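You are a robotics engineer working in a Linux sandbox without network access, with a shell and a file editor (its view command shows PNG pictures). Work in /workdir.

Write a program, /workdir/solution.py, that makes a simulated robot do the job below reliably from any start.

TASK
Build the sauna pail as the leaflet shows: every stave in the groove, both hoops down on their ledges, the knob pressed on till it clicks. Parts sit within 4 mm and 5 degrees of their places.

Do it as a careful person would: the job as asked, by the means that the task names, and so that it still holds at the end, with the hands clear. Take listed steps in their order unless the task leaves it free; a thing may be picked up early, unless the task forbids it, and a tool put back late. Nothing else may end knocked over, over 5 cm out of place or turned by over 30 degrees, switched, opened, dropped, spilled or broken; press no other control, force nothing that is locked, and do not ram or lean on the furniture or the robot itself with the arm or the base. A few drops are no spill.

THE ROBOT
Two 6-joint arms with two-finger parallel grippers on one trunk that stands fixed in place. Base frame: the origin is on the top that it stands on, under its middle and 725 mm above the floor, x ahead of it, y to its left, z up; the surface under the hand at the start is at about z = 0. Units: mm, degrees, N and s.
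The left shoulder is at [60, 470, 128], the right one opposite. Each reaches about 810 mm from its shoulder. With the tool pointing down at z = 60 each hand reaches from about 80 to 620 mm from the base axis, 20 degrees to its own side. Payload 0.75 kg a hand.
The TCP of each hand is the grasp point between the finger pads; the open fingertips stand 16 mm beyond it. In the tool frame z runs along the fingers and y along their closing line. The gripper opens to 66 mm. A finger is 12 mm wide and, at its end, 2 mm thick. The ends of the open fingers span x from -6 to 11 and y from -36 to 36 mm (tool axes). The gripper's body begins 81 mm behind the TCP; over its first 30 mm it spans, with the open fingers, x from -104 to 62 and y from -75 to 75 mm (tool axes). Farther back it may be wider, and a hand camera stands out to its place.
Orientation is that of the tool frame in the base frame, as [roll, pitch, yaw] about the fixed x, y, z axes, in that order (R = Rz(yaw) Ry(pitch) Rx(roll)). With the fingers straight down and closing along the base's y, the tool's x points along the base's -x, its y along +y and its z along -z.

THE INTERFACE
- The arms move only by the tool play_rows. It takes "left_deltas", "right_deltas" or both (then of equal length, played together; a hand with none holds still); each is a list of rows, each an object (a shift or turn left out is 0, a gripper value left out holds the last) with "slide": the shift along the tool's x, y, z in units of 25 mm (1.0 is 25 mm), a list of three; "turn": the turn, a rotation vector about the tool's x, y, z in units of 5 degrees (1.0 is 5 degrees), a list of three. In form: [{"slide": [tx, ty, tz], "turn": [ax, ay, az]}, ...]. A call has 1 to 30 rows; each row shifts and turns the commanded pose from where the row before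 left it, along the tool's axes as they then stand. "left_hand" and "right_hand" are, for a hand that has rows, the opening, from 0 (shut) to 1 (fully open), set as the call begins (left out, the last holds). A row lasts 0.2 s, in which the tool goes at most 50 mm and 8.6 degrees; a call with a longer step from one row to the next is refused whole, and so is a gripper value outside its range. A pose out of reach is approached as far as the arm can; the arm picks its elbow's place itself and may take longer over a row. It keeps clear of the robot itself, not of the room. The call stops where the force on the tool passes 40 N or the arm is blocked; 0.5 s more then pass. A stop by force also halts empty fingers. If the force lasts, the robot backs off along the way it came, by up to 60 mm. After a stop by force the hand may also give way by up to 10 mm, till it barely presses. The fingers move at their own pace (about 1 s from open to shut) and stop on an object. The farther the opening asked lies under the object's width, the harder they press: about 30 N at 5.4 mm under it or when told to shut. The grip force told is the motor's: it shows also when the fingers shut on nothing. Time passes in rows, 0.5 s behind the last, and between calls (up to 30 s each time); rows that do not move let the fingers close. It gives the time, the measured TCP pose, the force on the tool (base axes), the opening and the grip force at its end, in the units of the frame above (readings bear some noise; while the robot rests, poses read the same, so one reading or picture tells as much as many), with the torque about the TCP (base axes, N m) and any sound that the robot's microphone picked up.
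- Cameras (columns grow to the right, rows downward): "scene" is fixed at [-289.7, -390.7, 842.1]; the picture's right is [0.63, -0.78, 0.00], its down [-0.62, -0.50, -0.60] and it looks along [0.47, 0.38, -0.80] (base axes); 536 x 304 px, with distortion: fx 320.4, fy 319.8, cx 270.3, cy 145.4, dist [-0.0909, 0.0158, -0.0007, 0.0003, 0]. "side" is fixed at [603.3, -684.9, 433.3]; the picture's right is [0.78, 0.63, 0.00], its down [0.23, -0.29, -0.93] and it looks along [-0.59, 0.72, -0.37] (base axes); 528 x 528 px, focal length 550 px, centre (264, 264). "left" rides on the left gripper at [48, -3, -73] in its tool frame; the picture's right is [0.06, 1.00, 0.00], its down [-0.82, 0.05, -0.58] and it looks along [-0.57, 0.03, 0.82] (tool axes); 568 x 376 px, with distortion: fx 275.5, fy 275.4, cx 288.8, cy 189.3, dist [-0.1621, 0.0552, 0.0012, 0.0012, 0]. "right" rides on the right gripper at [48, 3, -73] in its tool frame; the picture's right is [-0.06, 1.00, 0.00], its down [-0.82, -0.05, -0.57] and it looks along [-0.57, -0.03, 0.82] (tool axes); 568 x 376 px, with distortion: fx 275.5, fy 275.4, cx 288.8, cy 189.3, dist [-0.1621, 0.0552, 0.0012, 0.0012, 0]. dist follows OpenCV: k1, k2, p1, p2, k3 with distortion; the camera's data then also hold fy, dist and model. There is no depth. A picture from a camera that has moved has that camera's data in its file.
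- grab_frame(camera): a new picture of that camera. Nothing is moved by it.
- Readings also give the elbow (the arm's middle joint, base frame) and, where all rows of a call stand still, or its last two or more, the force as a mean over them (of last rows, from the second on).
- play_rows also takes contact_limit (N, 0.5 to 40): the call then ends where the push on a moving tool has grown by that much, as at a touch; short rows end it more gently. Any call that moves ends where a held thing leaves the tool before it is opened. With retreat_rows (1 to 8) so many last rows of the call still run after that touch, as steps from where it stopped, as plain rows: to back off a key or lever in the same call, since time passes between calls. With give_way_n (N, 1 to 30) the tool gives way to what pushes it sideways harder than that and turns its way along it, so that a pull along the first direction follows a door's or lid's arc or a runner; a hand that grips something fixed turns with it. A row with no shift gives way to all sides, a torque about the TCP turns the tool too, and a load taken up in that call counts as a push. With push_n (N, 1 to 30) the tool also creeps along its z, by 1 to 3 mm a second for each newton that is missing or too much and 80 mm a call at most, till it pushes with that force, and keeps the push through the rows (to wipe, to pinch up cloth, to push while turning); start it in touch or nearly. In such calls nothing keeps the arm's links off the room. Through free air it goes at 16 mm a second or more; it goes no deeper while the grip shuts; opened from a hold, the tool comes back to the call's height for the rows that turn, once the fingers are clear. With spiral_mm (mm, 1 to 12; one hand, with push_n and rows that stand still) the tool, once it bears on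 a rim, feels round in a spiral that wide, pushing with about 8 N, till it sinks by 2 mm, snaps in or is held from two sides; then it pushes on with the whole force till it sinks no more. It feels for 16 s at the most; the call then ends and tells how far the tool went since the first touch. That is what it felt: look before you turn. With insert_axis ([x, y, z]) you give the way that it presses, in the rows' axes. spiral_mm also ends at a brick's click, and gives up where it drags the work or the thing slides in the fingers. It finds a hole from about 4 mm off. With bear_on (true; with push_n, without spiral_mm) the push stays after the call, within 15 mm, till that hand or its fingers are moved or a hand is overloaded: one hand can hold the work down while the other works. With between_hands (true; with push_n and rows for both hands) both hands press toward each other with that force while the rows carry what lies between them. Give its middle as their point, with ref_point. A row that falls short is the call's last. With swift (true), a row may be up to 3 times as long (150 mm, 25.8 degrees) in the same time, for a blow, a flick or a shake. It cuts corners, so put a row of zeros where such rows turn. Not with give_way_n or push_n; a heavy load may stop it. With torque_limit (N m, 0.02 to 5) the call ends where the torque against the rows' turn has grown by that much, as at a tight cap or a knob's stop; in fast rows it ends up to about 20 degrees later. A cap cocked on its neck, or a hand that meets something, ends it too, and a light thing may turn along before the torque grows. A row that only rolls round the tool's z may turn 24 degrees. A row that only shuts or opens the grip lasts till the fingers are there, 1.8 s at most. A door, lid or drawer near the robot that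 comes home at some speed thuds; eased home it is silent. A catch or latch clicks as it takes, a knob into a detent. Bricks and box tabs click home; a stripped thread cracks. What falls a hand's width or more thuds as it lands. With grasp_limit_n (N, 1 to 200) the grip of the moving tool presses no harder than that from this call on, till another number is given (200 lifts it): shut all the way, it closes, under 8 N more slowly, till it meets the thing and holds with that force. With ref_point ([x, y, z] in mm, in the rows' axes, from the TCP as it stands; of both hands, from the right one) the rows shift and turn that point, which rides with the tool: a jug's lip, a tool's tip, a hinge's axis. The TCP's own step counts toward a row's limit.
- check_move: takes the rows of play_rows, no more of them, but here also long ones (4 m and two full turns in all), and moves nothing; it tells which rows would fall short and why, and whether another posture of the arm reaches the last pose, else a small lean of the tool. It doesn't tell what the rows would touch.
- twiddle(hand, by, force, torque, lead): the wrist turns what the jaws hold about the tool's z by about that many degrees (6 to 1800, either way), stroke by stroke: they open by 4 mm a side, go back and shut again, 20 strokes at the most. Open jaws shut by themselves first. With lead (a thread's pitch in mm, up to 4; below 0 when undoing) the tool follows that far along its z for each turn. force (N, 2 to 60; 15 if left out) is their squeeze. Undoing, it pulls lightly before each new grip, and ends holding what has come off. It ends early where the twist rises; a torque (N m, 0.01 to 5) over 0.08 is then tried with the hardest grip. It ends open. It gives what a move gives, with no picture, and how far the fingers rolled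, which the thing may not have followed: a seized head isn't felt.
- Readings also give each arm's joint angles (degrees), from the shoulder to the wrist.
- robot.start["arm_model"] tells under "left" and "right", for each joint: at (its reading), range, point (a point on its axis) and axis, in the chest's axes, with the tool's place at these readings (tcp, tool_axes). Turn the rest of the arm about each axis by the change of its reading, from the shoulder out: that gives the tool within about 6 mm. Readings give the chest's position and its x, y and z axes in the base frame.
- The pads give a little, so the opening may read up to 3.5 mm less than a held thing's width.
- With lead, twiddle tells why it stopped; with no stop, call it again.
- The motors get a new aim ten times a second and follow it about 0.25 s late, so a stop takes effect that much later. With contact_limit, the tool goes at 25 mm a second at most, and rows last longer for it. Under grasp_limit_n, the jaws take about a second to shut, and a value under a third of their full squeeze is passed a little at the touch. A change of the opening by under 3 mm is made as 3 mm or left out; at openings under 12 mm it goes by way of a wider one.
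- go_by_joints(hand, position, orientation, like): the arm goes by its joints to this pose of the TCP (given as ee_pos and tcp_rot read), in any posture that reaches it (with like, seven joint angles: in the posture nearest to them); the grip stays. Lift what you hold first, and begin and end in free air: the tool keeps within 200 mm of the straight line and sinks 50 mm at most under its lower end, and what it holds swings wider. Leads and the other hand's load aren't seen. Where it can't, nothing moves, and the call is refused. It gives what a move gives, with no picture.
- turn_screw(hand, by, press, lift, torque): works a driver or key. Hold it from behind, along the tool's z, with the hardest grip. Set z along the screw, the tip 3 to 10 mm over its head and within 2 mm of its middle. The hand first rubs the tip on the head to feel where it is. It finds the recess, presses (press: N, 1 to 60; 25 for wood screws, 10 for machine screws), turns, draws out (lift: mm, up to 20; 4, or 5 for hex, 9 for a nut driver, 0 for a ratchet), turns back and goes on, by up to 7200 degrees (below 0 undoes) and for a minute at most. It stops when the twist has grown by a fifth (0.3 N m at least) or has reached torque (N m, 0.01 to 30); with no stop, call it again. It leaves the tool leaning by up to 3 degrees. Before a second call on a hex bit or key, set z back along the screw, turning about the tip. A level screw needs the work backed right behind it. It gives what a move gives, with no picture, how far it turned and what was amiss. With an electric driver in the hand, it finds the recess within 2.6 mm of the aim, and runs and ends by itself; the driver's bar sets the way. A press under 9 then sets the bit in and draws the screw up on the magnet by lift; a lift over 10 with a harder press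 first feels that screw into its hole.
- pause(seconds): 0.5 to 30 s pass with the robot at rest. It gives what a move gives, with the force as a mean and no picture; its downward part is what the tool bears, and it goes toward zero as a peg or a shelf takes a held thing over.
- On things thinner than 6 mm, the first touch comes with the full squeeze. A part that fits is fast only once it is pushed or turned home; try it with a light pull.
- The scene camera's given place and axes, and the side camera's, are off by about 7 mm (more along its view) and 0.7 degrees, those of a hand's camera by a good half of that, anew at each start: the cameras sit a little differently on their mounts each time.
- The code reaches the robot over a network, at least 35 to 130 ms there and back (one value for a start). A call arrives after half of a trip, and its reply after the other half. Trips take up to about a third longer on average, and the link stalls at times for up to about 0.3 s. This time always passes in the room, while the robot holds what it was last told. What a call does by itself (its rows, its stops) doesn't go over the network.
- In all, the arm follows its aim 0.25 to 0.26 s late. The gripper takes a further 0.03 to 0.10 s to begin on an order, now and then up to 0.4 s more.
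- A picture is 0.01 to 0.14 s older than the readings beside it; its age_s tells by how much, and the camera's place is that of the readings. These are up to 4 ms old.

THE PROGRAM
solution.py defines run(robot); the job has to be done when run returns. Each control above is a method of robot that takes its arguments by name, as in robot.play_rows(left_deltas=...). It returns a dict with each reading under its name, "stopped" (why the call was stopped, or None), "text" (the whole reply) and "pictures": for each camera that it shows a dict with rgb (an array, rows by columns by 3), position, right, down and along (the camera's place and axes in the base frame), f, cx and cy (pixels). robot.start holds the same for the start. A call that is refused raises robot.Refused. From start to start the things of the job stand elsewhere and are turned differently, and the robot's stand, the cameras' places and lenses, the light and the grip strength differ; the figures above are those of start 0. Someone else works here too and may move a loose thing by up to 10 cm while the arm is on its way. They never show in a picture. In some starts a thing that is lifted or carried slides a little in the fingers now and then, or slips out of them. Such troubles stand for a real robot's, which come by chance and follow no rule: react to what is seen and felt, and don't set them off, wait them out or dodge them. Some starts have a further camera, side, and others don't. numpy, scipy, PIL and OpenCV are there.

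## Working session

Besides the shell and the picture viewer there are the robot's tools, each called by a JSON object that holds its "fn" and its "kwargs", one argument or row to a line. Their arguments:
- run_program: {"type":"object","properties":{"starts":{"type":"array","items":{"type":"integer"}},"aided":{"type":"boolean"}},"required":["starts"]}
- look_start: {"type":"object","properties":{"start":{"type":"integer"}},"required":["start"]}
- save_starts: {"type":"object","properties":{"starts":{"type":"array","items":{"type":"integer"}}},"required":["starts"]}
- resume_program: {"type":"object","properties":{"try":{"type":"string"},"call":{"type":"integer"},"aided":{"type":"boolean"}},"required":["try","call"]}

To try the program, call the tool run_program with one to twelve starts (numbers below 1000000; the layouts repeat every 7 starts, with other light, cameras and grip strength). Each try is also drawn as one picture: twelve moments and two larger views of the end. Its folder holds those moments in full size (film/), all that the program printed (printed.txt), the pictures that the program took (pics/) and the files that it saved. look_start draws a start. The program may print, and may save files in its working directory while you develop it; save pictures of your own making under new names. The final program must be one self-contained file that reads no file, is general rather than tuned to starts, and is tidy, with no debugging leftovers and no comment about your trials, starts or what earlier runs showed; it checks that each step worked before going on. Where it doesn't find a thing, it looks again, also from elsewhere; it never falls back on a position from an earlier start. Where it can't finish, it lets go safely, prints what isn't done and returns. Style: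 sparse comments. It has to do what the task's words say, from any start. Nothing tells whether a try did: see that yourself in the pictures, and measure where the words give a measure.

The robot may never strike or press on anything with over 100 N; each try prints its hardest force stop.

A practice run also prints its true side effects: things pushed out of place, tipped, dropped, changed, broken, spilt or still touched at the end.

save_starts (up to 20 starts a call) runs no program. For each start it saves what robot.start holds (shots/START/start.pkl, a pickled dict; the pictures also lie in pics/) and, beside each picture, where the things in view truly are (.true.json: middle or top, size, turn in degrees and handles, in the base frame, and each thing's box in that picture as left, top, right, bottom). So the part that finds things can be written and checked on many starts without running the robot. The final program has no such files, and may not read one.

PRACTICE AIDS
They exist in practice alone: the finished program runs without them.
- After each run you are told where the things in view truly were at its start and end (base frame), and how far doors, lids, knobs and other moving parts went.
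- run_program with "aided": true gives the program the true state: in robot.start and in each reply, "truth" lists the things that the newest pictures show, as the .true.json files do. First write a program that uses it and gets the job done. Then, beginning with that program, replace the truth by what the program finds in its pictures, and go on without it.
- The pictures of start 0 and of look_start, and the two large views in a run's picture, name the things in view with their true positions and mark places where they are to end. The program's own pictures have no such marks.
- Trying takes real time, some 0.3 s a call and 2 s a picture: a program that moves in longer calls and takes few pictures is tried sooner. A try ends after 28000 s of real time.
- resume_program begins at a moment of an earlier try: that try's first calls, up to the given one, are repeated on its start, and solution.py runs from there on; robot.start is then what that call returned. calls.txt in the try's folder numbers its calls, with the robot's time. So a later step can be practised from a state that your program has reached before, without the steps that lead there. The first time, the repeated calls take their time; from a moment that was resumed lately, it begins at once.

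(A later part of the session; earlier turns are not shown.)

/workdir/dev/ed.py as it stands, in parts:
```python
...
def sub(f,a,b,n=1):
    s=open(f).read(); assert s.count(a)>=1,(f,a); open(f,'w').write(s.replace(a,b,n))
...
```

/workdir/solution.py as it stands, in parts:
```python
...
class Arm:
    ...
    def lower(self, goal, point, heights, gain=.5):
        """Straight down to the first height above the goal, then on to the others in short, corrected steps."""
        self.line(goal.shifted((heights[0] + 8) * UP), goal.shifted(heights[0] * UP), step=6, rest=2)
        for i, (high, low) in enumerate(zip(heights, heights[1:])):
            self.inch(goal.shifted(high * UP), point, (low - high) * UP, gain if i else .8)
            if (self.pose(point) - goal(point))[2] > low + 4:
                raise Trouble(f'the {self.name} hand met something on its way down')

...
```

```bash
cd /workdir; sed -n 1051,1556p solution.py
```

```text
                continue
            pail = level(self.pail, RIM_Z)
            shift, turn = pail.gap(goal)
            if shift < 4 + 1.5 * tried and turn < 2.5 + tried / 2:
                return self.park(arm)
            arm.line((pail @ grip).shifted(35 * UP), opening=14)
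            arm.lower(pail @ grip, TIP, (20, 14, 0))
            arm.grip(0)
            if 1.5 < arm.width < 6:
                arm.line(goal @ grip, step=5, rest=2)
                self.pail = arm.pose @ grip.inv()
            arm.grip(14)
            arm.line(arm.pose.shifted(30 * UP), step=10)
        raise Trouble('the bottom could not be drawn within reach')

    # ------------------------------------------------------------ staves

    def plan_stave(self, arm, k):
        """Which stave to take for a slot, and how to hold it."""
        shape, place = HANDLE if k == 0 else STAVE, level(self.pail, RIM_Z) @ slot(k)
        options = []
        for side, tilt in itertools.product((1, -1), range(0, 45, 2)):
            if k in (1, 2, 10, 11) and side != arm.side or k in (1, 11) and tilt < 12:
                continue  # the hand has to lean away from the handle
            grip = stave_grip(shape, side, tilt)
            high = place @ Pose((5, 0, 50)) @ grip
            slack = min(map(arm.slack, (place @ grip, high, high.shifted(.02 * (high.p - arm.shoulder)))))
            for item in self.racked[arm]:
                if item[0] is shape:
                    tool = self.racks[arm] @ item[1] @ grip
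                    both = min(slack, *(arm.slack(tool.shifted(z * UP)) - 1 for z in (0, 120)))
                    crowded = tilt > 20 and any(norm(pose.p - item[1].p - (0, 60 * side, 0)) < 1 for _, pose in self.racked[arm])
                    cost = (abs(tilt - 10) + 8 * ((k + side) % 12 in self.placed) + 40 * max(.6 - both, 0) + 50 * crowded
                            + 8 * max(2 - slack, 0) + side * (tool.p[0] - self.racks[arm].p[0]) / 30)
                    options.append((cost, both, item, grip, side, tilt))
        _, slack, item, grip, side, tilt = min(options, key=lambda option: option[0])
        if slack < -.5:
            raise Trouble(f'slot {k} is out of reach')
        return item, grip

    def take_stave(self, arm, item, grip):
        shape, pose = item[0], self.racks[arm] @ item[1]
        others = [other for other in self.standing_staves() if norm(other[1].p - pose.p) > 1]
        above = (pose @ grip).shifted((37 if shape is STAVE else 60) * UP)
        arm.line(at_height(above, max(above.p[2], 235)), above, step=30, opening=36, rest=2)
        moves = combined(range(-8, 9), range(-12, 13), (-2, 0, 2))
        fit = refit(arm.look(), shape, pose, FOOT, moves, (3, 3, 1.2, .5, .5, 3), others, above=35)
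        if fit.share < .4:
            raise Trouble('a stave is not where it was')
        arm.lower(fit.pose @ grip, TIP, (10, 5, 0))
        arm.grasp(shape, fit.pose, 5, 14)
        held = arm.load.pose
        arm.load.pose = held.shifted(-held(grip(TIP)) * (0, 1, 0))
        arm.line(arm.pose.shifted(22 * UP), step=6)
        arm.line(at_height(fit.pose, CARRY_Z) @ grip, rest=2)
        self.see_held(arm, arm.look())

    def see_held(self, arm, view, slips=STAVE_SLIPS):
        """Finds how the stave sits in the fingers now."""
        fit = refit(view, arm.load.shape, arm.held, arm.load.pose.inv()(TIP), slips, (1, 1.5, 2, 1, .7, 1), above=RIM_Z + 3)
        if fit.share > .4:
            arm.load.pose = arm.pose.inv() @ fit.pose

    def see_placed(self, view, k, held=()):
        shape, pose = self.placed[k]
        others = [(s, self.pail @ p) for j, (s, p) in self.placed.items() if j != k] + list(held)
        moves = combined(range(-2, 3, 2), range(-4, 5, 2), [0] if held else range(0, 28, 2))
        fit = refit(view, shape, self.pail @ pose, FOOT, moves, (.7, 1, 1, .3, .5, .5), others, RIM_Z + 3)
        seen = fit.share > .45 and fit.count > 20
        if seen:
            self.placed[k] = shape, self.pail.inv() @ fit.pose
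        return seen

    def gap_middle(self, view, k, held):
        """How far along the groove the stave should stand from its slot's middle."""
        aside = {}
        for side in (1, -1):
            j = (k + side) % 12
            if j in self.placed:
                self.see_placed(view, j, held)
                aside[side] = (slot(j).inv() @ self.placed[j][1])(vec(5, 0, 60))[1]
        if len(aside) == 2:
            return (aside[1] + aside[-1]) / 2
        return sum(side * np.clip(side * value, -1.5, 0) for side, value in aside.items())

    def set_stave(self, arm, k):
        def tool(out, aside, height):
            """With the foot so far out from the slot, along it and above the rim."""
            return arm.holding_at(self.pail @ slot(k) @ Pose((out, aside, RIM_Z - FLOOR_Z + height)))

        def wide_of(height):
            return next((t for t in (tool(out, 0, height) for out in (15, 11, 8)) if arm.slack(t) > 0), tool(5, 0, height))

        def overhead():
            return arm.within_reach(wide_of(CARRY_Z - RIM_Z), arm.load.origin.p, 0)

        def sees_slot(needed):
            arm.line(wide_of(30), step=15, rest=2)
            view = arm.look()
            self.see_held(arm, view)
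            return view if self.see_pail(view, [(arm.load.shape, arm.held)], needed) else None

        arm.line(overhead(), step=25)
        for out, along in ((.5, 0), (.5, 0), (.5, 2), (.5, -2), (1.4, 0), (-.4, 0), (.5, 4), (.5, -4)):
            view = sees_slot(.42)
            if not view:
                arm.line(overhead(), arm.holding_at(at_height(arm.load.origin, CARRY_Z)))
                self.find_pail(self.other(arm))
                if not self.placed:
                    self.move_pail()
                self.park(self.other(arm))
                arm.line(overhead())
                view = sees_slot(.3)
            if not view:
                raise Trouble(f'slot {k} is not seen')
            aside = self.gap_middle(view, k, [(arm.load.shape, arm.held)]) + along
            arm.line(tool(4.5, aside, 22), step=8)
            if self.seat_stave(arm, self.pail @ slot(k) @ Pose((0, aside, 0)), RIM_Z - FLOOR_Z, out):
                return aside
            arm.line(tool(.5, aside, 14), step=8)
        raise Trouble(f'the stave for slot {k} does not enter the groove')

    def seat_stave(self, arm, place, rim, out=0.):
        """Takes the stave down past a rim in steps, until one falls short. Tells whether it is down."""
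        foot = arm.load.pose(FOOT)
        arm.lower(arm.holding_at(place @ Pose((out, 0, rim))), foot, (11, 7, 4, 1.5))
        height = place.inv()(arm.pose(foot))[2]
        for goal, wide in ((.85 * rim, out), (.65 * rim, out / 2), (.38 * rim, 0), (1.5, 0)):
            arm.inch(arm.holding_at(place @ Pose((wide, 0, height))), foot, (goal - height) * UP, .4)
            height = place.inv()(arm.pose(foot))[2]
            if height > goal + 3.5:
                break
        self.see_held(arm, arm.look(), combined(z=range(-6, 20)))
        return place.inv()(arm.held(FOOT))[2] < rim / 3

    def check_stave(self, arm, k, grip):
        """Looks whether the stave stands on the groove's floor, and presses it down if it is high."""
        for allowed in (3, 4.5, 6):
            view = arm.look()
            self.see_pail(view)
            seen = self.see_placed(view, k)
            shape, pose = self.placed[k]
            high = (slot(k).inv() @ pose).p[2]
            if seen and high < allowed:
                return
            above = arm.pose
            if seen:
                top = vec(5, 0, STAVE_HEIGHT) if shape is STAVE else vec(PEG_X, 0, PEG_Z)
                arm.grip(0)
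                arm.lower(self.pail @ pose @ Pose(top, grip.R) @ Pose(-TIP), TIP, (7, 4))
                arm.press(high + 5, 10)
                self.placed[k] = shape, at_height(pose, FLOOR_Z - RIM_Z)
            arm.line(above.shifted(15 * UP), step=10, rest=2, opening=36)
        raise Trouble(f'the stave in slot {k} is not seen standing in the groove')

    def move_stave(self, arm, k):
        if arm not in self.racks:
            self.find_rack(arm)
        item, grip = self.plan_stave(arm, k)
        try:
            self.take_stave(arm, item, grip)
        except Trouble:
            self.let_go()
            del self.racks[arm]
            raise
        aside = self.set_stave(arm, k)
        arm.grip(28)
        self.racked[arm].remove(item)
        self.placed[k] = item[0], slot(k) @ Pose((0, aside, 0))
        return grip

    def stave(self, arm, k):
        grip = self.attempt(self.move_stave, arm, k)
        arm.line(arm.pose.shifted((65 if k == 0 else 50) * UP), step=12, rest=2)
        self.check_stave(arm, k, grip)
        arm.line(arm.within_reach(at_height(arm.pose, 240), self.racks[arm].p, 0), step=25)

    def staves(self, arm, slots):
        for k in slots:
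            self.stave(arm, k)
        self.park(arm)

    # ------------------------------------------------------------ hoops

    def watch(self, arm, height):
        """Brings a free hand to where its camera overlooks the pail."""
        axes = leaning(90 * arm.side, 33, -90 * arm.side)
        goal = self.vantage(arm, at_height(self.pail, height).p, axes, 290 + (125 - height) / 2, 14)
        arm.line(goal, step=30, rest=2, opening=FULL_OPEN)

    def see_wall(self, view, others=()):
        """The pail's pose from the tops of its staves."""
        for spans in ((), (40,), (110, 12)):
            pose = level(self.pail, RIM_Z)
            for span in spans:
                pose = slid(view, WALL, pose, span, others, turns=(-6, -3, 0, 3, 6))
            fit = Fit(view, [WALL], pose, (4, 4, 2, .4, .4, 1.5), others, reaches=(6, 4, 2.5, 1.5))
            if fit.share > .6 and fit.count > 35:
                return fit.pose
        raise Trouble('the pail was not found')

    def hoop_on_pail(self, hoop):
        """The hoop's pose if it lies round the staves. Each hand sees how high the side that faces it is."""
        tilts, points = range(-14, 15, 2), []
        moves = combined(z=np.arange(FLOOR_Z + hoop.ledge, TOP_Z + 6, 2.5) - 100, roll=tilts, pitch=tilts)
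        for arm in self.arms:
            self.watch(arm, 95)
        for arm in self.arms:
            view = arm.look()
            self.pail = self.see_wall(view)
            guess = standing(*self.pail(vec(0, 0, 100 - RIM_Z)), 0)
            fit = refit(view, hoop, guess, vec(0, 0, 0), moves, (1.5, 1.5, 6, 3, 3, .01), [(WALL, self.pail)])
            if fit.share < .45:
                return None
            near = fit.pose(np.array([hoop.radius * heading(a * arm.side) for a in (55, 125)]))
            points += list(near - self.pail(vec(0, 0, TOP_Z - RIM_Z)) + TOP_Z * UP)
        points = np.array(points)
        (dx, dy, z), miss = np.linalg.lstsq(np.c_[points[:, :2], np.ones(4)], points[:, 2], rcond=None)[:2]
        return Pose((*self.pail.p[:2], z), rot_of(np.degrees(np.arctan([dy, -dx, 0])))) if miss < 25 else None

    def find_hoop(self, arm, hoop):
        hiding = [(BULK, self.pail)]
        expected = vec(self.pail_at_first.p[0] - 135, self.pail_at_first.p[1] + 240 * arm.side, 0)
        spotted = spot_hoop(self.scene(), hoop, expected, 260, hiding)
        for middle in (spotted, expected, expected + (120, 0, 0), expected + (0, 100 * arm.side, 0)):
            goals = (self.vantage(arm, middle, leaning(0, tilt, 0), 290, 14) for tilt in range(10, 60, 5))
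            goal = next((goal for goal in goals if not self.strain(arm, goal)), None)
            if goal:
                arm.line(at_height(goal, 250), goal, step=30, rest=2, opening=FULL_OPEN)
                pose = fit_hoop(arm.look(), hoop, middle, 130, hiding)
                if pose:
                    return pose
        raise Trouble(f'the {hoop.name} was not found')

    def plan_hoop(self, arm, hoop, pose):
        """The hoop turned so that its x points to where it is pinched, the grip, and that bearing over the pail."""
        options, turned = [], {a: pose @ Pose(R=rot_z(a)) for a in range(-170, 171, 10)}
        for side, tilt in itertools.product((1, -1), range(0, 46, 5)):
            grip = Pose(hoop.pinch + (3 + tilt / 12) * UP, leaning(90 * side, tilt, 90 * side - 180)) @ Pose(-TIP)
            pick = min((self.strain(arm, turned[a] @ grip, turned[a].shifted(70 * UP) @ grip, opening=26)
                        + abs(a) / 10 + turned[a](hoop.pinch)[2], a) for a in turned)
            put = min((self.strain(arm, *(standing(*self.pail.p[:2], z, a * arm.side) @ grip for z in (132, 230)))
                       + abs(a - 90) / 3, a * arm.side) for a in range(60, 131, 10))
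            options.append((pick[0] + put[0] + tilt, side, tilt, turned[pick[1]], grip, put[1]))
        best = min(options, key=lambda option: option[0])
        return best[3:]

    def take_hoop(self, arm, hoop, pose, grip):
        arm.line((pose @ grip).shifted(140 * UP), (pose @ grip).shifted(55 * UP), step=25, opening=26, rest=2)
        view = arm.look()
        fit = max((Fit(view, [shape], pose, (3, 1.5, 1, .3, .3, .01), reaches=(12, 7, 4, 2))
                   for shape in (hoop, hoop.tinted(NOT_GREEN))), key=lambda fit: fit.share)
        if fit.share < .22:
            raise Trouble(f'the {hoop.name} is not where it was')
        pose = pose.shifted((fit.pose.p - pose.p) * FLAT)
        arm.lower(pose @ grip, TIP, (20, 11, 4, 0), gain=.7)
        arm.grasp(hoop, pose.shifted(((arm.pose @ grip.inv()).p - pose.p) * FLAT), 1, 6)
        arm.line(arm.pose.shifted(25 * UP), arm.pose.shifted(45 * UP), step=6, rest=2)
        fit = refit(arm.look(), hoop, arm.held, hoop.pinch + 10 * UP, HOOP_SLIPS, (.3, 1, 2, 2, 2, .3))
        sunk = (arm.held.inv() @ fit.pose)(hoop.pinch)[2]
        if fit.share > .6:
            arm.load.pose = arm.pose.inv() @ fit.pose
            if sunk < -5:
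                raise Trouble(f'the {hoop.name} has slid in the fingers')

    def set_hoop(self, arm, hoop, towards):
        eye = self.other(arm)

        def tool(z, far, tilt, wide=0.):
            """With the hoop shifted away from the hand, tilted down that way, and held wide of the handle."""
            place = self.pail(vec(wide, 0, z - RIM_Z)) - far * heading(towards)
            return arm.holding_at(Pose(place, rot_z(towards) @ rot_y(-tilt)))

        def see_hoop():
            """From the other hand, whose view is tied to this one's by the pail, and its depth by the pinch."""
            view = eye.look()
            view.pose = self.pail @ seen_from_aside.inv() @ view.pose
            fit = refit(view, hoop, arm.held, hoop.pinch + 10 * UP, HOOP_SLIPS, (2, 2, 3, 2, 2, 1), [(WALL, self.pail)])
            sight, across = fit.pose.p - view.pose.p, arm.pose.R[:, 1]
            pose = fit.pose.shifted(sight * ((arm.pose(TIP) - fit.pose(hoop.pinch + 10 * UP)) @ across) / (sight @ across))
            if fit.share > .45:
                arm.load.pose = arm.pose.inv() @ pose

        start = arm.held
        arm.line(*map(arm.holding_at, (at_height(start, 90), standing(170, 270 * arm.side, 228, 30 * arm.side))),
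                 tool(228, -35, 0), step=20, rest=2)
        self.pail = self.see_wall(arm.look(), [(hoop, arm.held)])
        arm.line(tool(228, 0, 0, 15), tool(185, 0, 0, 15), step=15, rest=2)
        self.watch(eye, 125)
        seen_from_aside = self.see_wall(eye.look(), [(hoop, arm.held)])
        see_hoop()
        pull = max(0., 3.4 - (hoop.radius - HOOP_WALL - STAVE_STEPS[-1][2]))
        arm.line(tool(162, 2, 4, 5), step=10)
        for extra in (0, 0, 1.5, -1):
            arm.line(tool(149, 2.5, 4, 1), step=6, rest=2)
            see_hoop()
            middle = arm.load.pose.p
            arm.lower(tool(135, 2.5, 4), middle, (6, 3, 0))
            arm.line(tool(134.5, -pull - extra, 4), step=2, rest=2)
            goal = tool(130.5, -pull - extra, 2.5)
            arm.line(goal, step=3, rest=2)
            left = self.pail.inv()(goal(TIP))[2] + RIM_Z - TOP_Z  # till the inner fingertip is level with the staves
            arm.inch(goal, TIP, -np.clip(left + .5, 1, 7) * UP, .7)
            see_hoop()
            edge = self.pail.inv()(arm.held(np.array([hoop.radius * heading(a) for a in range(-90, 91, 15)])))[:, 2]
            if edge.max() + RIM_Z < TOP_Z - .8:
                break
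            arm.line(tool(136, 0, 4), step=4)
        arm.grip(14)
        arm.line(arm.pose.shifted(90 * UP))

    def ease_hoop(self, hoop, pose):
        """Levels a hoop that hangs askew: draws its high side outward and down."""
        high = bearing(-pose.R[:, 2])
        pose = Pose(pose.p, pose.R @ rot_z(-bearing(pose.R[:, 0])))
        options = []
        for arm, a, side, tilt in itertools.product(self.arms, range(-50, 51, 10), (1, -1), range(0, 41, 5)):
            top = pose(rot_z(high + a) @ hoop.pinch + HOOP_HEIGHT * UP)
            tool = Pose(top, rot_z(high + a) @ leaning(90 * side, tilt, 90 * side - 180)) @ Pose(-TIP)
            handle = abs(wrap(high + a - bearing(self.pail.R[:, 0]))) < 32
            options.append((self.strain(arm, tool, tool.shifted(40 * UP)) + abs(a) + tilt / 2 + 500 * handle, arm, tool, high + a))
        _, arm, tool, towards = min(options, key=lambda option: option[0])
        self.park(self.other(arm))
        arm.line(arm.within_reach(at_height(tool, 250), arm.shoulder), opening=20, rest=2)
        before, self.pail = self.pail, self.see_wall(arm.look(), [(hoop, pose)])
        tool = tool.shifted(self.pail.p - before.p)
        arm.line(at_height(tool, max(tool.p[2], TOP_Z) + 40))
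        if tool(TIP)[2] > TOP_Z + 14:
            arm.lower(tool, TIP, (6, -3, -10))
            arm.grip(0)
            edge = Pose(self.pail(vec(0, 0, TOP_Z - RIM_Z + HOOP_HEIGHT - 10)) + (hoop.pinch[0] + 2.5) * heading(towards), tool.R)
            arm.line((edge @ Pose(-TIP)).shifted(UP), step=3)
            arm.line((edge @ Pose(-TIP)).shifted(-8 * UP), step=3)
            arm.grip(14)
        else:
            arm.grip(0)
            arm.lower(tool.shifted(3 * heading(towards)), TIP, (max(TOP_Z - tool(TIP)[2], 0) + 8, 8, 4))
            arm.press(tool(TIP)[2] + 4 - (FLOOR_Z + hoop.ledge + HOOP_HEIGHT), 8, drift=.3 * heading(towards))
            arm.line(arm.pose.shifted(8 * heading(towards) + 3 * UP), step=4)
        arm.line(at_height(arm.pose, TOP_Z + 70))
        self.park(arm)

    def move_hoop(self, arm, hoop):
        pose = self.hoop_on_pail(hoop) if hoop in self.carried else None
        if not pose:
            self.let_go()
            pose, grip, towards = self.plan_hoop(arm, hoop, self.find_hoop(arm, hoop))
            self.take_hoop(arm, hoop, pose, grip)
            self.carried.add(hoop)
            self.set_hoop(arm, hoop, towards)
            pose = self.hoop_on_pail(hoop)
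        for _ in range(4):
            if not pose:
                raise Trouble(f'the {hoop.name} is not seen on the pail')
            if pose.p[2] < FLOOR_Z + hoop.ledge + 4 and slant(pose) < 3.5:
                return self.let_go()
            self.ease_hoop(hoop, pose)
            pose = self.hoop_on_pail(hoop)
        raise Trouble(f'the {hoop.name} does not go down on its ledge')


    # ------------------------------------------------------------ knob

    def plan_knob(self, middle):
        """The arm and the tool's pose to take the knob with."""
        options = []
        for arm, towards, tilt in itertools.product(self.arms, range(-90, 91, 5), range(28, 66, 2)):
            tool = Pose((*middle[:2], 14), leaning(towards, tilt, towards - 180)) @ Pose((-3, 0, -7))
            options.append((self.strain(arm, tool, tool.shifted(40 * UP), tool @ Pose((0, 0, -30)), opening=50) + tilt, arm, tool))
        cost, arm, tool = min(options, key=lambda option: option[0])
        return arm, tool

    def find_knob(self):
        hiding = [(BULK, self.pail)]
        expected = self.pail_at_first.p + (-170, -100, 0)
        spotted, _ = spot_knob(self.scene(), expected, 260, hiding)
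        for middle in (spotted, expected, expected + (50, -130, 0), expected + (170, -90, 0), expected + (0, 220, 0)):
            middle = middle * FLAT
            arm = self.left if middle[1] > 0 else self.right
            goals = (self.vantage(arm, middle, leaning(towards * arm.side, tilt, towards * arm.side - 180), 210, 14)
                     for tilt in range(10, 60, 3) for towards in (35, 60, 90))
            goal = next((goal for goal in goals if not self.strain(arm, goal)), None)
            if goal:
                self.park(self.other(arm))
                arm.line(arm.within_reach(at_height(arm.pose, 250), goal.p), at_height(goal, 250), goal,
                         step=30, rest=2, opening=50)
                fit = fit_knob(arm.look(), middle, 110, hiding)
                if fit:
                    return arm, level(fit.pose, 0)
        raise Trouble('the knob was not found')

    def take_knob(self):
        finder, pose = self.find_knob()
        arm, tool = self.plan_knob(pose.p)
        grip, near = pose.inv() @ tool, (tool @ Pose((0, 0, -15))).shifted(30 * UP)
        if arm is not finder:
            self.park(finder)
            arm.line(at_height(near, 250), step=30, opening=50)
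        arm.line(near, step=15, rest=2)
        fit = Fit(arm.look(), [KNOB], pose, (3, 3, 1.5, .3, .3, .01), reaches=(12, 7, 3, 2))
        if fit.share < .5:
            raise Trouble('the knob is not where it was')
        pose = level(fit.pose, fit.pose.p[2])
        arm.lower(pose @ grip, vec(3, 0, 7), (20, 13, 6, 0))
        arm.grasp(KNOB, pose, 22, 36)
        arm.load.pose = arm.load.pose.shifted(-arm.load.pose(vec(0, 0, 14)) * (0, 1, 0))
        arm.line(arm.pose.shifted(40 * UP), step=8)
        return arm

    def set_knob(self, arm):
        peg = nominal = level(self.pail, RIM_Z) @ slot(0) @ Pose((PEG_X, 0, PEG_Z))

        def tool(height, aside=(0, 0, 0)):
            yaw = 125 * arm.side - bearing(peg.R[:, 0]) - bearing(-arm.load.pose.R[2])
            return arm.holding_at(peg @ Pose(height * UP + aside, rot_z(yaw)))

        def seen():
            view = arm.look()
            knob = refit(view, KNOB, arm.held, vec(0, 0, 14), KNOB_SLIPS, (1, 1, 1.5, 1.5, 1.5, .01))
            if knob.share > .5:
                arm.load.pose = arm.pose.inv() @ knob.pose
            top = refit(view, PEG, nominal, vec(0, 0, 0), PEG_SHIFTS, (3, 3, .7, .4, .4, 1.2), [(KNOB, arm.held)])
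            if top.share < .35:
                raise Trouble('the peg is not seen')
            return top.pose

        arm.line(arm.pose.shifted(vec(40, 60 * arm.side, 190)), tool(45), tool(24), step=20, rest=2)
        peg, arm.clicked = seen(), False
        for along, across in ((0, 0), (0, 0), (1.8, 0), (-1.8, 0), (0, 1.5), (0, -1.5), (3.5, 0), (-3.5, 0)):
            arm.line(tool(16), step=6, rest=2)
            peg = seen()
            aside = rot_z(bearing(peg.inv()(arm.pose(arm.mount.p)))) @ vec(along, across, 0)
            arm.lower(tool(0, aside), arm.load.pose.p, (9, 6, 3))
            arm.inch(tool(3, aside), arm.load.pose.p, -5 * UP)
            arm.inch(tool(-2, aside), arm.load.pose.p, -4 * UP, .2)
            depth = -peg.inv()(arm.held.p)[2]
            if depth > 3.5:
                break
            arm.line(tool(4), step=4)
        else:
            raise Trouble('the knob does not go on the peg')
        arm.inch(arm.pose, TIP, -max(10 - depth, 1) * UP)
        arm.grip(50)
        self.knob = peg.shifted((NECK_Z - PEG_Z + 1) * UP)
        arm.line(arm.pose.shifted(45 * UP), step=10, rest=2)

    def press_knob(self, arm):
        axes = leaning(125 * arm.side, 28, 125 * arm.side - 180)
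        tool = Pose(self.knob(KNOB_HEIGHT * UP), axes) @ Pose(-TIP)
        arm.line(arm.within_reach(at_height(arm.pose, max(arm.pose.p[2], 260)), tool.p), tool.shifted(25 * UP), rest=2, opening=50)
        fit = Fit(arm.look(), [KNOB], self.knob, (2, 2, 1.5, .5, .5, .01), reaches=(10, 6, 3, 1.5))
        if fit.share < .45:
            self.knob = None
            raise Trouble('the knob is not seen on the peg')
        tool = tool.shifted(fit.pose.p - self.knob.p)
        arm.grip(0)
        arm.lower(tool, TIP, (10, 6, 2.5))
        arm.press(10, 33, step=4)
        arm.line(tool.shifted(4 * UP), step=4)
        arm.line(tool.shifted(35 * UP), step=10)
        if not arm.clicked:
            raise Trouble('the knob did not click')

    def move_knob(self):
        if not self.knob:
            self.watch(self.right, 95)
            self.pail = self.see_wall(self.right.look())
            self.presser = self.take_knob()
            self.set_knob(self.presser)
        if not self.presser.clicked:
            self.press_knob(self.presser)

    # ------------------------------------------------------------ the whole job

    def get_ready(self):
        self.attempt(self.calibrate)
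        for arm in self.arms:
            self.attempt(self.find_rack, arm)
            self.park(arm)
        self.attempt(self.move_pail)

    def steps(self):
        left, right = self.arms
        return [('finding the bottom', self.get_ready),
                ('the handle stave', lambda: self.stave(left, 0)),
                ('the left staves', lambda: self.staves(left, (1, 2, 3, 4, 5))),
                ('the right staves', lambda: self.staves(right, (6, 7, 11, 10, 8, 9))),
                ('the copper hoop', lambda: self.attempt(self.move_hoop, left, COPPER_HOOP)),
                ('the black hoop', lambda: self.attempt(self.move_hoop, right, BLACK_HOOP)),
                ('the knob', lambda: self.attempt(self.move_knob))]


def run(robot):
    job = Job(robot)
    steps = job.steps()
    try:
        while steps:
            steps[0][1]()
            steps.pop(0)
        print('The pail is built.')
    except (Trouble, robot.Refused) as trouble:
        print(f'Stopped, as {trouble}. Not done: {", ".join(name for name, _ in steps)}.')
    try:
        job.let_go()
    except (Trouble, robot.Refused) as trouble:
        print(f'The hands may not be clear, as {trouble}.')
```

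```bash
cd /workdir; ls; ls runs 2>/dev/null | tail -5; d=$(ls -d */041_start63 041_start63 2>/dev/null | head -1); echo $d; cat $d/printed.txt; tail -42 $d/notes.txt | cut -c1-200
```

```text
dev
pics
runs
shots
solution.py
start0
041_start60
041_start61
041_start62
041_start63
041_start64
runs/041_start63
Trying again, as the knob is not where it was.
Trying again, as the right hand met something on its way down.
The pail is built.
   wall 0.86 227 [233.76  -0.89 132.98] [-0.81 -0.47 15.57] +- [0.16 0.47 0.28]
   scene 1181
scene knob [  79.66 -117.37   14.  ]
   pic 1185 right call 511
   knob 0.41087204 0.94 68 [  74.77 -130.74   -0.32] [-0.01  0.05  0.  ]
== knob 28 right -40.00 28.00 2.33
   pic 1190 right call 513
   near 0.89 101 [-0.4   0.8  -0.44] +- [0.19 0.16 0.25]
     inch [-0. -0. -7.] -> [-1.52  0.23 -0.05] [ 0.11 -0.52 -0.06]
     inch [-0. -0. -7.] -> [-1.21  1.15  0.15] [ 0.13 -0.52  0.1 ]
     inch [-0. -0. -6.] -> [-1.38  1.45  0.32] [ 0.55 -0.19  0.28]
   width 29.40
   pic 1207 right call 521
   knob 0.62 69 [-0.89  1.94  0.98] [0.61 1.16 0.  ] +- [0.12 0.11 0.11]
   peg 0.65 70 [-0.01  2.03 -0.69] +- [0.32 0.28 0.51] rel [-1.47 -2.9  31.69]
   pic 1213 right call 523
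   knob 0.64 74 [-0.15  0.32 -0.31] [-0.02 -0.6   0.  ] +- [0.13 0.1  0.11]
   peg 0.71 88 [ 1.27  3.29 -2.18] +- [0.31 0.25 0.45] rel [-1.74 -2.85 17.25]
     inch [-0. -0. -3.] -> [-0.65  0.25 -1.11] [-0.13  0.04  0.06]
     inch [-0. -0. -3.] -> [-0.32 -0.14 -0.31] [-0.16  0.04  0.08]
     inch [-0. -0. -5.] -> [0.21 0.07 0.47] [-0.04  0.02 -0.01]
     inch [-0. -0. -4.] -> [0.26 0.4  0.9 ] [-0.   -0.05  0.01]
   depth 5.10
     inch [-0.  -0.  -4.9] -> [-0.03 -0.67  1.46] [ 0.25 -0.12 -0.15]
saved peg call 531
   pic 1235 right call 533
   on peg 0.72 85 [-0.94 -1.12  1.98]
     inch [-0. -0. -4.] -> [ 0.72 -0.92 -0.82] [-0.46  0.2   0.07]
     inch [-0.  -0.  -3.5] -> [ 0.78 -0.8   2.38] [-0.32  0.12  0.08]
     press [311.36  20.66 224.68] [0. 0. 0.] [ 0.43  4.42 24.77]
     press [311.99  21.05 224.6 ] [ 0.12 -1.95  1.48] [-0.16  4.17 20.83]
     press [311.95  20.88 224.47] [-0.47 -3.02  2.62] [-0.27  4.37 17.06]
     press [311.51  20.57 224.36] [-1.25 -3.95  3.59] [ 0.03  4.75 13.18]
     press [310.68  19.95 224.33] [-1.39 -4.68  5.71] [0.92 5.54 9.21]
     press [310.84  20.03 224.29] [-1.85 -5.38  7.7 ] [1.05 5.79 5.32]
     press [310.93  20.18 224.15] [-2.04 -6.28  8.32] [1.18 5.86 1.47]
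     press [311.07  20.01 223.32] [-2.78 -7.07  9.72] [ 1.28  6.26 -1.68]
     press [311.04  19.96 223.32] [-3.24 -7.7  11.11] [ 1.47  6.62 -5.67]
     press [311.24  20.15 223.32] [-3.67 -8.21 13.53] [ 1.42  6.76 -9.64]
   ~~ ['heard: snap']
     press [311.73  20.74 223.13] [-3.72 -9.02 15.26] [  1.08   6.47 -13.33]
saved step7 call 549
```

```bash
cd /workdir; d=$(ls -d */041_start54 041_start54 2>/dev/null | head -1); cat $d/printed.txt; grep -n -B22 -A12 "TROUBLE" $d/notes.txt | cut -c1-200; cat dev/sh.py
```

```text
Trying again, as the right hand met something on its way down.
The pail is built.
28-mount right 0.99 89 [ 5.5  -0.57 -2.55] [ 0.05 -0.21 -0.26]
29-  disc (np.float64(1.0), 118)
30-  disc (np.float64(1.0), 114)
31-  disc (np.float64(1.0), 100)
32-  disc (np.float64(1.0), 100)
33-  disc (np.float64(1.0), 100)
34-  disc (np.float64(1.0), 120)
35-  disc (np.float64(1.0), 120)
36-calib 7 [0.18 0.1  0.1  0.16 0.1  0.07] [209.98 -29.79  32.  ] 4.93
37-   right [-0.08 -0.41 -0.19  4.24 -1.58  0.71 -0.49 -0.3  -0.1   0.17  0.11  0.11] +- [1.97 0.16 0.17 0.11 0.16 0.42]
38-calib 13 [0.21 0.13 0.11 0.19 0.12 0.06] [215.96 -32.01  32.  ] 4.22
39-   left [ 1.27  0.17  0.17 -4.61 -0.68 -1.06 -0.21  0.13  0.19  0.04 -0.02  0.  ] +- [0.15 0.15 0.17 0.13 0.13 0.39]
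40-   right [-0.87 -0.4  -0.2   4.24 -1.55  0.64 -0.52 -0.27 -0.13  0.17  0.1   0.11] +- [0.16 0.16 0.17 0.11 0.14 0.37]
41-   pic 102 left call 44
42-rack 0.77223 0.77 386 [272.32 217.98  11.36] [  -0.23    0.02 -104.97]
43-   pic 111 right call 48
44-rack 0.73873365 0.85 274 [ 262.36 -305.07   13.16] [  0.16  -0.37 -91.04]
45-   pic 120 right call 52
46-   pail 0.99 128 [215.31 -30.55  31.45] [-0.02 -0.02  4.43] +- [0.13 0.3  0.26]
47-drag 38.05 10.57
48-     inch [-0. -0. -6.] -> [ 0.03 -0.01  1.33] [ 0.05 -0.21 -0.05]
49-     inch [ -0.  -0. -14.] -> [ 1.1   1.8  12.47] [ 0.68 -0.76 -0.12]
50:   TROUBLE the right hand met something on its way down
51-   pic 143 right call 61
52-   pail 0.03 4 [220.44 -31.29  31.99] [-0.  -0.  -1.6] +- [0.63 1.06 0.49]
53-   pic 152 right call 63
54-   pail 0.97 182 [278.83  -9.47  31.86] [ 0.03 -0.03  4.53] +- [0.17 0.16 0.33]
55-   pic 162 right call 65
56-   pail 0.97 127 [278.35  -7.78  31.59] [-0.   -0.02  3.72] +- [0.14 0.3  0.27]
57-drag 41.09 11.28
58-     inch [-0. -0. -6.] -> [-0.27  0.28  0.63] [ 0.1  -0.13  0.11]
59-     inch [ -0.  -0. -14.] -> [1.03 0.19 0.04] [ 0.11 -0.16 -0.01]
60-   width 3.40
61-   pic 187 right call 75
62-   pail 1.00 130 [238.81  -5.51  31.43] [-0.04 -0.06 16.58] +- [0.14 0.29 0.27]
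from off import *
import argparse,glob
a=argparse.ArgumentParser(); a.add_argument('run'); a.add_argument('n',nargs='+',type=int); a.add_argument('-s',type=float,default=1); a.add_argument('-c',type=int,default=3); a.add_argument('-b',type=int,nargs=4); a.add_argument('-p',action='store_true'); a.add_argument('-g',type=float,default=1); a=a.parse_args()
L=pickle.load(open(glob.glob('/workdir/runs/%s*'%a.run)[0]+'/log.pkl','rb')); ims=[]
for n in a.n:
    im=cv2.resize(np.asarray(L[n]['pic']['rgb']),None,fx=a.s,fy=a.s,interpolation=cv2.INTER_CUBIC)[...,::-1]; im=(255*(im/255)**a.g).astype(np.uint8).copy()
    for f in L:
        if f['kind']=='fit' and f['n']==n and not a.p:
            for u,m,w in zip(f['uv'],f['miss'],f['weight']): cv2.circle(im,tuple(((u+.5)*a.s-.5).round().astype(int).tolist()),1 if a.s>1.4 else 0,(255,0,0) if w<.15 else (0,255,0) if abs(m)<.8 else (0,0,255),-1)
    if a.b: b=[int(x*a.s) for x in a.b]; im=im[b[1]:b[3],b[0]:b[2]].copy()
    cv2.putText(im,str(n),(3,14),0,.5,(0,255,255)); ims.append(im)
show(ims,min(a.c,len(ims)))
```

```bash
cd /workdir; grep -n -B16 -A4 "TROUBLE" runs/041_start63/notes.txt | cut -c1-200
```

```text
458-   wall 0.86 211 [234.55  -1.79 133.88] [ 0.69 -0.22 17.81] +- [0.13 0.36 0.23]
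459-   on pail 0.85 90 [ -0.01  -2.7  105.77] tilt [-0.77  1.66] +- [0.24 0.45 0.84]
460-   pic 1074 right call 462
461-   wall 0.84 221 [233.6   -1.3  133.22] [-0.88 -0.47 15.89] +- [0.17 0.44 0.28]
462-   on pail 0.74 105 [ -0.73   1.28 103.52] tilt [-0.41 -0.35] +- [0.22 0.41 1.09]
463-   both 103.38 0.59 0.24 [0.32]
464-saved step6 call 466
465-   pic 1088 right call 468
466-   wall 0.82 215 [233.52  -0.66 132.96] [-0.71 -0.51 15.52] +- [0.17 0.47 0.28]
467-   scene 1091
468-scene knob [ 15.66 -79.37  14.  ]
469-   pic 1095 right call 471
470-   knob 0.38740194 0.86 57 [ 10.48 -92.58  -0.39] [ 0.01  0.06 -0.  ]
471-== knob 56.97 right -25.00 52.00 2.29
472-   pic 1100 right call 473
473-   near 0.00 0 [0.38 0.46 0.03] +- [2.14 1.59 1.13]
474:   TROUBLE the knob is not where it was
475-   pic 1113 right call 479
476-   wall 0.83 220 [233.63  -0.85 132.83] [-0.77 -0.49 15.52] +- [0.16 0.46 0.27]
477-   scene 1116
478-scene knob [  79.66 -115.37   14.  ]
479-   pic 1120 right call 482
480-   knob 0.41489118 0.80 57 [  73.92 -127.94   -0.82] [-0.01  0.17 -0.  ]
481-== knob 28 right -40.00 28.00 2.01
482-   pic 1125 right call 484
483-   near 0.90 103 [ 0.1   0.43 -0.35] +- [0.18 0.15 0.25]
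484-     inch [-0. -0. -7.] -> [-1.    0.45  0.71] [ 0.48 -0.21  0.47]
485-     inch [-0. -0. -7.] -> [-0.54 -0.29 -0.49] [ 0.55 -0.14  0.53]
486-     inch [-0. -0. -6.] -> [ 0.62  0.47 -0.26] [ 0.58 -0.19  0.45]
487-   width 29.60
488-   pic 1142 right call 492
489-   knob 0.68 75 [-0.57  1.96  0.48] [0.63 0.44 0.  ] +- [0.13 0.11 0.09]
490-   peg 0.62 69 [ 0.16  2.41 -0.39] +- [0.33 0.28 0.51] rel [ 0.2  -3.16 30.07]
491-   pic 1148 right call 494
492-   knob 0.72 81 [-0.23  0.13 -0.11] [0.04 0.09 0.  ] +- [0.13 0.11 0.1 ]
493-   peg 0.76 97 [ 1.2   3.23 -1.33] +- [0.32 0.24 0.42] rel [-3.29 -1.09 13.11]
494-     inch [-0. -0. -3.] -> [ 0.83 -0.7   4.57] [ 0.45 -0.16 -0.6 ]
495:   TROUBLE the right hand met something on its way down
496-     inch [-0. -0. -6.] -> [0.91 0.73 0.51] [ 0.02 -0.26  0.01]
497-     inch [-0. -0. -7.] -> [0.77 1.17 0.45] [ 0.05 -0.25 -0.19]
498-     inch [-0. -0. -6.] -> [-0.17  0.41 -0.37] [ 0.14 -0.3  -0.23]
499-   pic 1178 right call 508
```

```bash
cd /workdir/dev; cp -r src src_041; cat ed.py; grep -n "spread" src/*.py; grep -n "done = self.send" -A4 src/10_arm.py; grep -n "side, tilt\b" src/50_cell.py src/60_hoops.py; grep -n "best = min" -A3 src/60_hoops.py; grep -n "cost, arm, tool" -A3 src/70_knob.py; awk 'length>120{print FILENAME": "FNR": "length}' ../solution.py | wc -l
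```

```text
import os; os.chdir('/workdir/dev/src')
def sub(f,a,b,n=1):
    s=open(f).read(); assert s.count(a)>=1,(f,a); open(f,'w').write(s.replace(a,b,n))
def between(f,a,b,new):
    s=open(f).read(); i=s.index(a); j=s.index(b,i) if b else len(s); open(f,'w').write(s[:i]+new+s[j:])
H,A,V,S,F,C,O,K,R='00_head.py 10_arm.py 20_view.py 30_shapes.py 40_find.py 50_cell.py 60_hoops.py 70_knob.py 90_run.py'.split()
src/20_view.py:172:        spread = np.linalg.inv(weighted @ J.T + prior)
src/20_view.py:173:        x -= spread @ (weighted @ r + prior @ x)
src/20_view.py:174:    return x, spread
src/20_view.py:190:            x, self.spread = solve(misses, x, sigma, 2 * weight, reach / 3, rounds=3)
src/20_view.py:202:        return np.sqrt(np.diag(J @ self.spread @ J.T))  #DBG
src/40_find.py:175:    x, spread = solve(misses, x, sigma, scale=3)
src/40_find.py:177:    for i, arm in enumerate(arms): note('  ', arm.name, x[3 + 12 * i:][:12], '+-', np.sqrt(np.diag(spread))[3 + 12 * i:][:6])  #DBG
211:        done = self.send([self.command.shifted(shift + gain * miss + play * sweep)], rest=2, **options)
212-        note('     inch', shift, '->', self.pose(point) - goal(point) - shift, turn_of(self.pose.R @ goal.R.T))  #DBG
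213-        return done
214-
215-    def lower(self, goal, point, heights, gain=.5):
src/50_cell.py:13:def stave_grip(shape, side, tilt):
src/50_cell.py:16:    return Pose((x, 0, z + tilt / 10), leaning(90 * side, tilt, 90 * side - 180)) @ Pose(-TIP)
src/50_cell.py:186:            goal = self.vantage(arm, self.pail.p, leaning(40 * arm.side, tilt, yaw * arm.side), 370, 14)
src/50_cell.py:235:        for side, tilt in itertools.product((1, -1), range(0, 45, 2)):
src/50_cell.py:238:            grip = stave_grip(shape, side, tilt)
src/50_cell.py:248:                    options.append((cost, both, item, grip, side, tilt))
src/50_cell.py:249:        _, slack, item, grip, side, tilt = min(options, key=lambda option: option[0])
src/60_hoops.py:61:        for side, tilt in itertools.product((1, -1), range(0, 46, 5)):
src/60_hoops.py:62:            grip = Pose(hoop.pinch + (3 + tilt / 12) * UP, leaning(90 * side, tilt, 90 * side - 180)) @ Pose(-TIP)
src/60_hoops.py:67:            options.append((pick[0] + put[0] + tilt, side, tilt, turned[pick[1]], grip, put[1]))
src/60_hoops.py:146:        for arm, a, side, tilt in itertools.product(self.arms, range(-50, 51, 10), (1, -1), range(0, 41, 5)):
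src/60_hoops.py:148:            tool = Pose(top, rot_z(high + a) @ leaning(90 * side, tilt, 90 * side - 180)) @ Pose(-TIP)
68:        best = min(options, key=lambda option: option[0])
69-        note('== hoop', best[:3], bearing(best[3].R[:, 0]), best[5])  #DBG
70-        return best[3:]
71-
10:        cost, arm, tool = min(options, key=lambda option: option[0])
11-        note('== knob', cost, arm.name, bearing(-tool.R[:, 2]), 180 - slant(tool), arm.slack(tool))  #DBG
12-        return arm, tool
13-
19
```

```bash
cd /workdir/dev; python3 - <<'E'
from ed import *
sub(A,"[2] > low + 4:","[2] > low + 5.5:")
E
cd /workdir; python3 dev/build.py final; awk 'length>120{print FNR": "$0}' solution.py; grep -n "inch(" solution.py; grep -n "solve(" solution.py; grep -n "\.outlines\|self.opening\b\|\.weight\b\|\.found\b" solution.py | head -30
```

```text
626:     return [box(thick, (-17.5, 17.5), [STAVE_HEIGHT]) + box(thick, (-11, 11), [150]), box(thick, (-11, 11), (150, NECK_Z)),
650:         self.add_circle(radius, 17.5, 1, 1).add_circle(radius, .8, 1, -1).add_circle(radius - HOOP_WALL, HOOP_HEIGHT, -1, 1)
657:     (STAVE.only(lambda p: (p[:, 2] > STAVE_HEIGHT - .1) & (abs(p[:, 1]) < 18)), slot(k)) for k in range(1, 12)], pale=True)
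669: FINGER_BACKS = np.array(box((-2, 8), (-3, 3), [16]) + box((-8, 11), (-10, 10), [-2]) + box((-16, 15), (-18, 18), [-22]), float)
736:         inner, brim, groove, ring, table = (r < 64), (r > 64) & (r < 74), (r > 78) & (r < 88), (r > 84) & (r < 96), r > 102
947:             room = min(room, *(self.room(tool(FINGER_BACKS + np.sign(FINGER_BACKS) * (0, opening / 2, 0))) for tool in tools))
1014:         guesses = [level(self.pail, RIM_Z) @ Pose(R=rot_z(turn)) for turn in ([0] if self.placed else (0, 6, -6, 12, -12))]
1015:         fit = max((Fit(view, shapes, guess, (3, 3, .5, .15, .15, 1.5), others, reaches=(8, 5, 2.5, 1.5)) for guess in guesses),
1026:             arm.line(arm.within_reach(at_height(arm.pose, 260), goal.p), arm.within_reach(goal, arm.shoulder + (250, 0, 0)),
1045:         goal = standing(min(238, self.pail_at_first.p[0] + 68), (left + right) / 2 - np.clip((left + right) / 2, -free, free), RIM_Z, 15)
1082:                     crowded = tilt > 20 and any(norm(pose.p - item[1].p - (0, 60 * side, 0)) < 1 for _, pose in self.racked[arm])
1083:                     cost = (abs(tilt - 10) + 8 * ((k + side) % 12 in self.placed) + 40 * max(.6 - both, 0) + 50 * crowded
1110:         fit = refit(view, arm.load.shape, arm.held, arm.load.pose.inv()(TIP), slips, (1, 1.5, 2, 1, .7, 1), above=RIM_Z + 3)
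1142:             return next((t for t in (tool(out, 0, height) for out in (15, 11, 8)) if arm.slack(t) > 0), tool(5, 0, height))
1330:             pose = fit.pose.shifted(sight * ((arm.pose(TIP) - fit.pose(hoop.pinch + 10 * UP)) @ across) / (sight @ across))
1371:             options.append((self.strain(arm, tool, tool.shifted(40 * UP)) + abs(a) + tilt / 2 + 500 * handle, arm, tool, high + a))
1381:             edge = Pose(self.pail(vec(0, 0, TOP_Z - RIM_Z + HOOP_HEIGHT - 10)) + (hoop.pinch[0] + 2.5) * heading(towards), tool.R)
1419:             options.append((self.strain(arm, tool, tool.shifted(40 * UP), tool @ Pose((0, 0, -30)), opening=50) + tilt, arm, tool))
1500:         arm.line(arm.within_reach(at_height(arm.pose, max(arm.pose.p[2], 260)), tool.p), tool.shifted(25 * UP), rest=2, opening=50)
311:    def inch(self, goal, point, shift, gain=.5, **options):
326:            self.inch(goal.shifted(high * UP), point, (low - high) * UP, gain if i else .8)
1179:            arm.inch(arm.holding_at(place @ Pose((wide, 0, height))), foot, (goal - height) * UP, .4)
1353:            arm.inch(goal, TIP, -np.clip(left + .5, 1, 7) * UP, .7)
1484:            arm.inch(tool(3, aside), arm.load.pose.p, -5 * UP)
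1485:            arm.inch(tool(-2, aside), arm.load.pose.p, -4 * UP, .2)
1492:        arm.inch(arm.pose, TIP, -max(10 - depth, 1) * UP)
511:def solve(residuals, x, sigma, weight=1., scale=np.inf, rounds=4):
536:            x, self.spread = solve(misses, x, sigma, 2 * weight, reach / 3, rounds=3)
841:    x, _ = solve(misses, known, sigma, rounds=3)
842:    x, spread = solve(misses, x, sigma, scale=3)
141:        self.opening, self.load, self.clicked = FULL_OPEN, None, False
247:            self.opening = opening
248:        options[self.name + '_hand'] = self.opening / FULL_OPEN
297:        opening, pose = self.opening, self.pose.inv() @ thing
504:        self.found = uv + self.across * shift[:, None]
505:        self.weight = np.clip((mid[best] - 4) / 20, 0, 1) * (merit[best] > 0)
508:        return ((self.view.project(pose(self.points)) - self.found) * self.across).sum(1)
532:            weight = np.concatenate([outline.weight for outline in outlines])
537:        self.pose, self.outlines = guess.nudged(x), outlines
```

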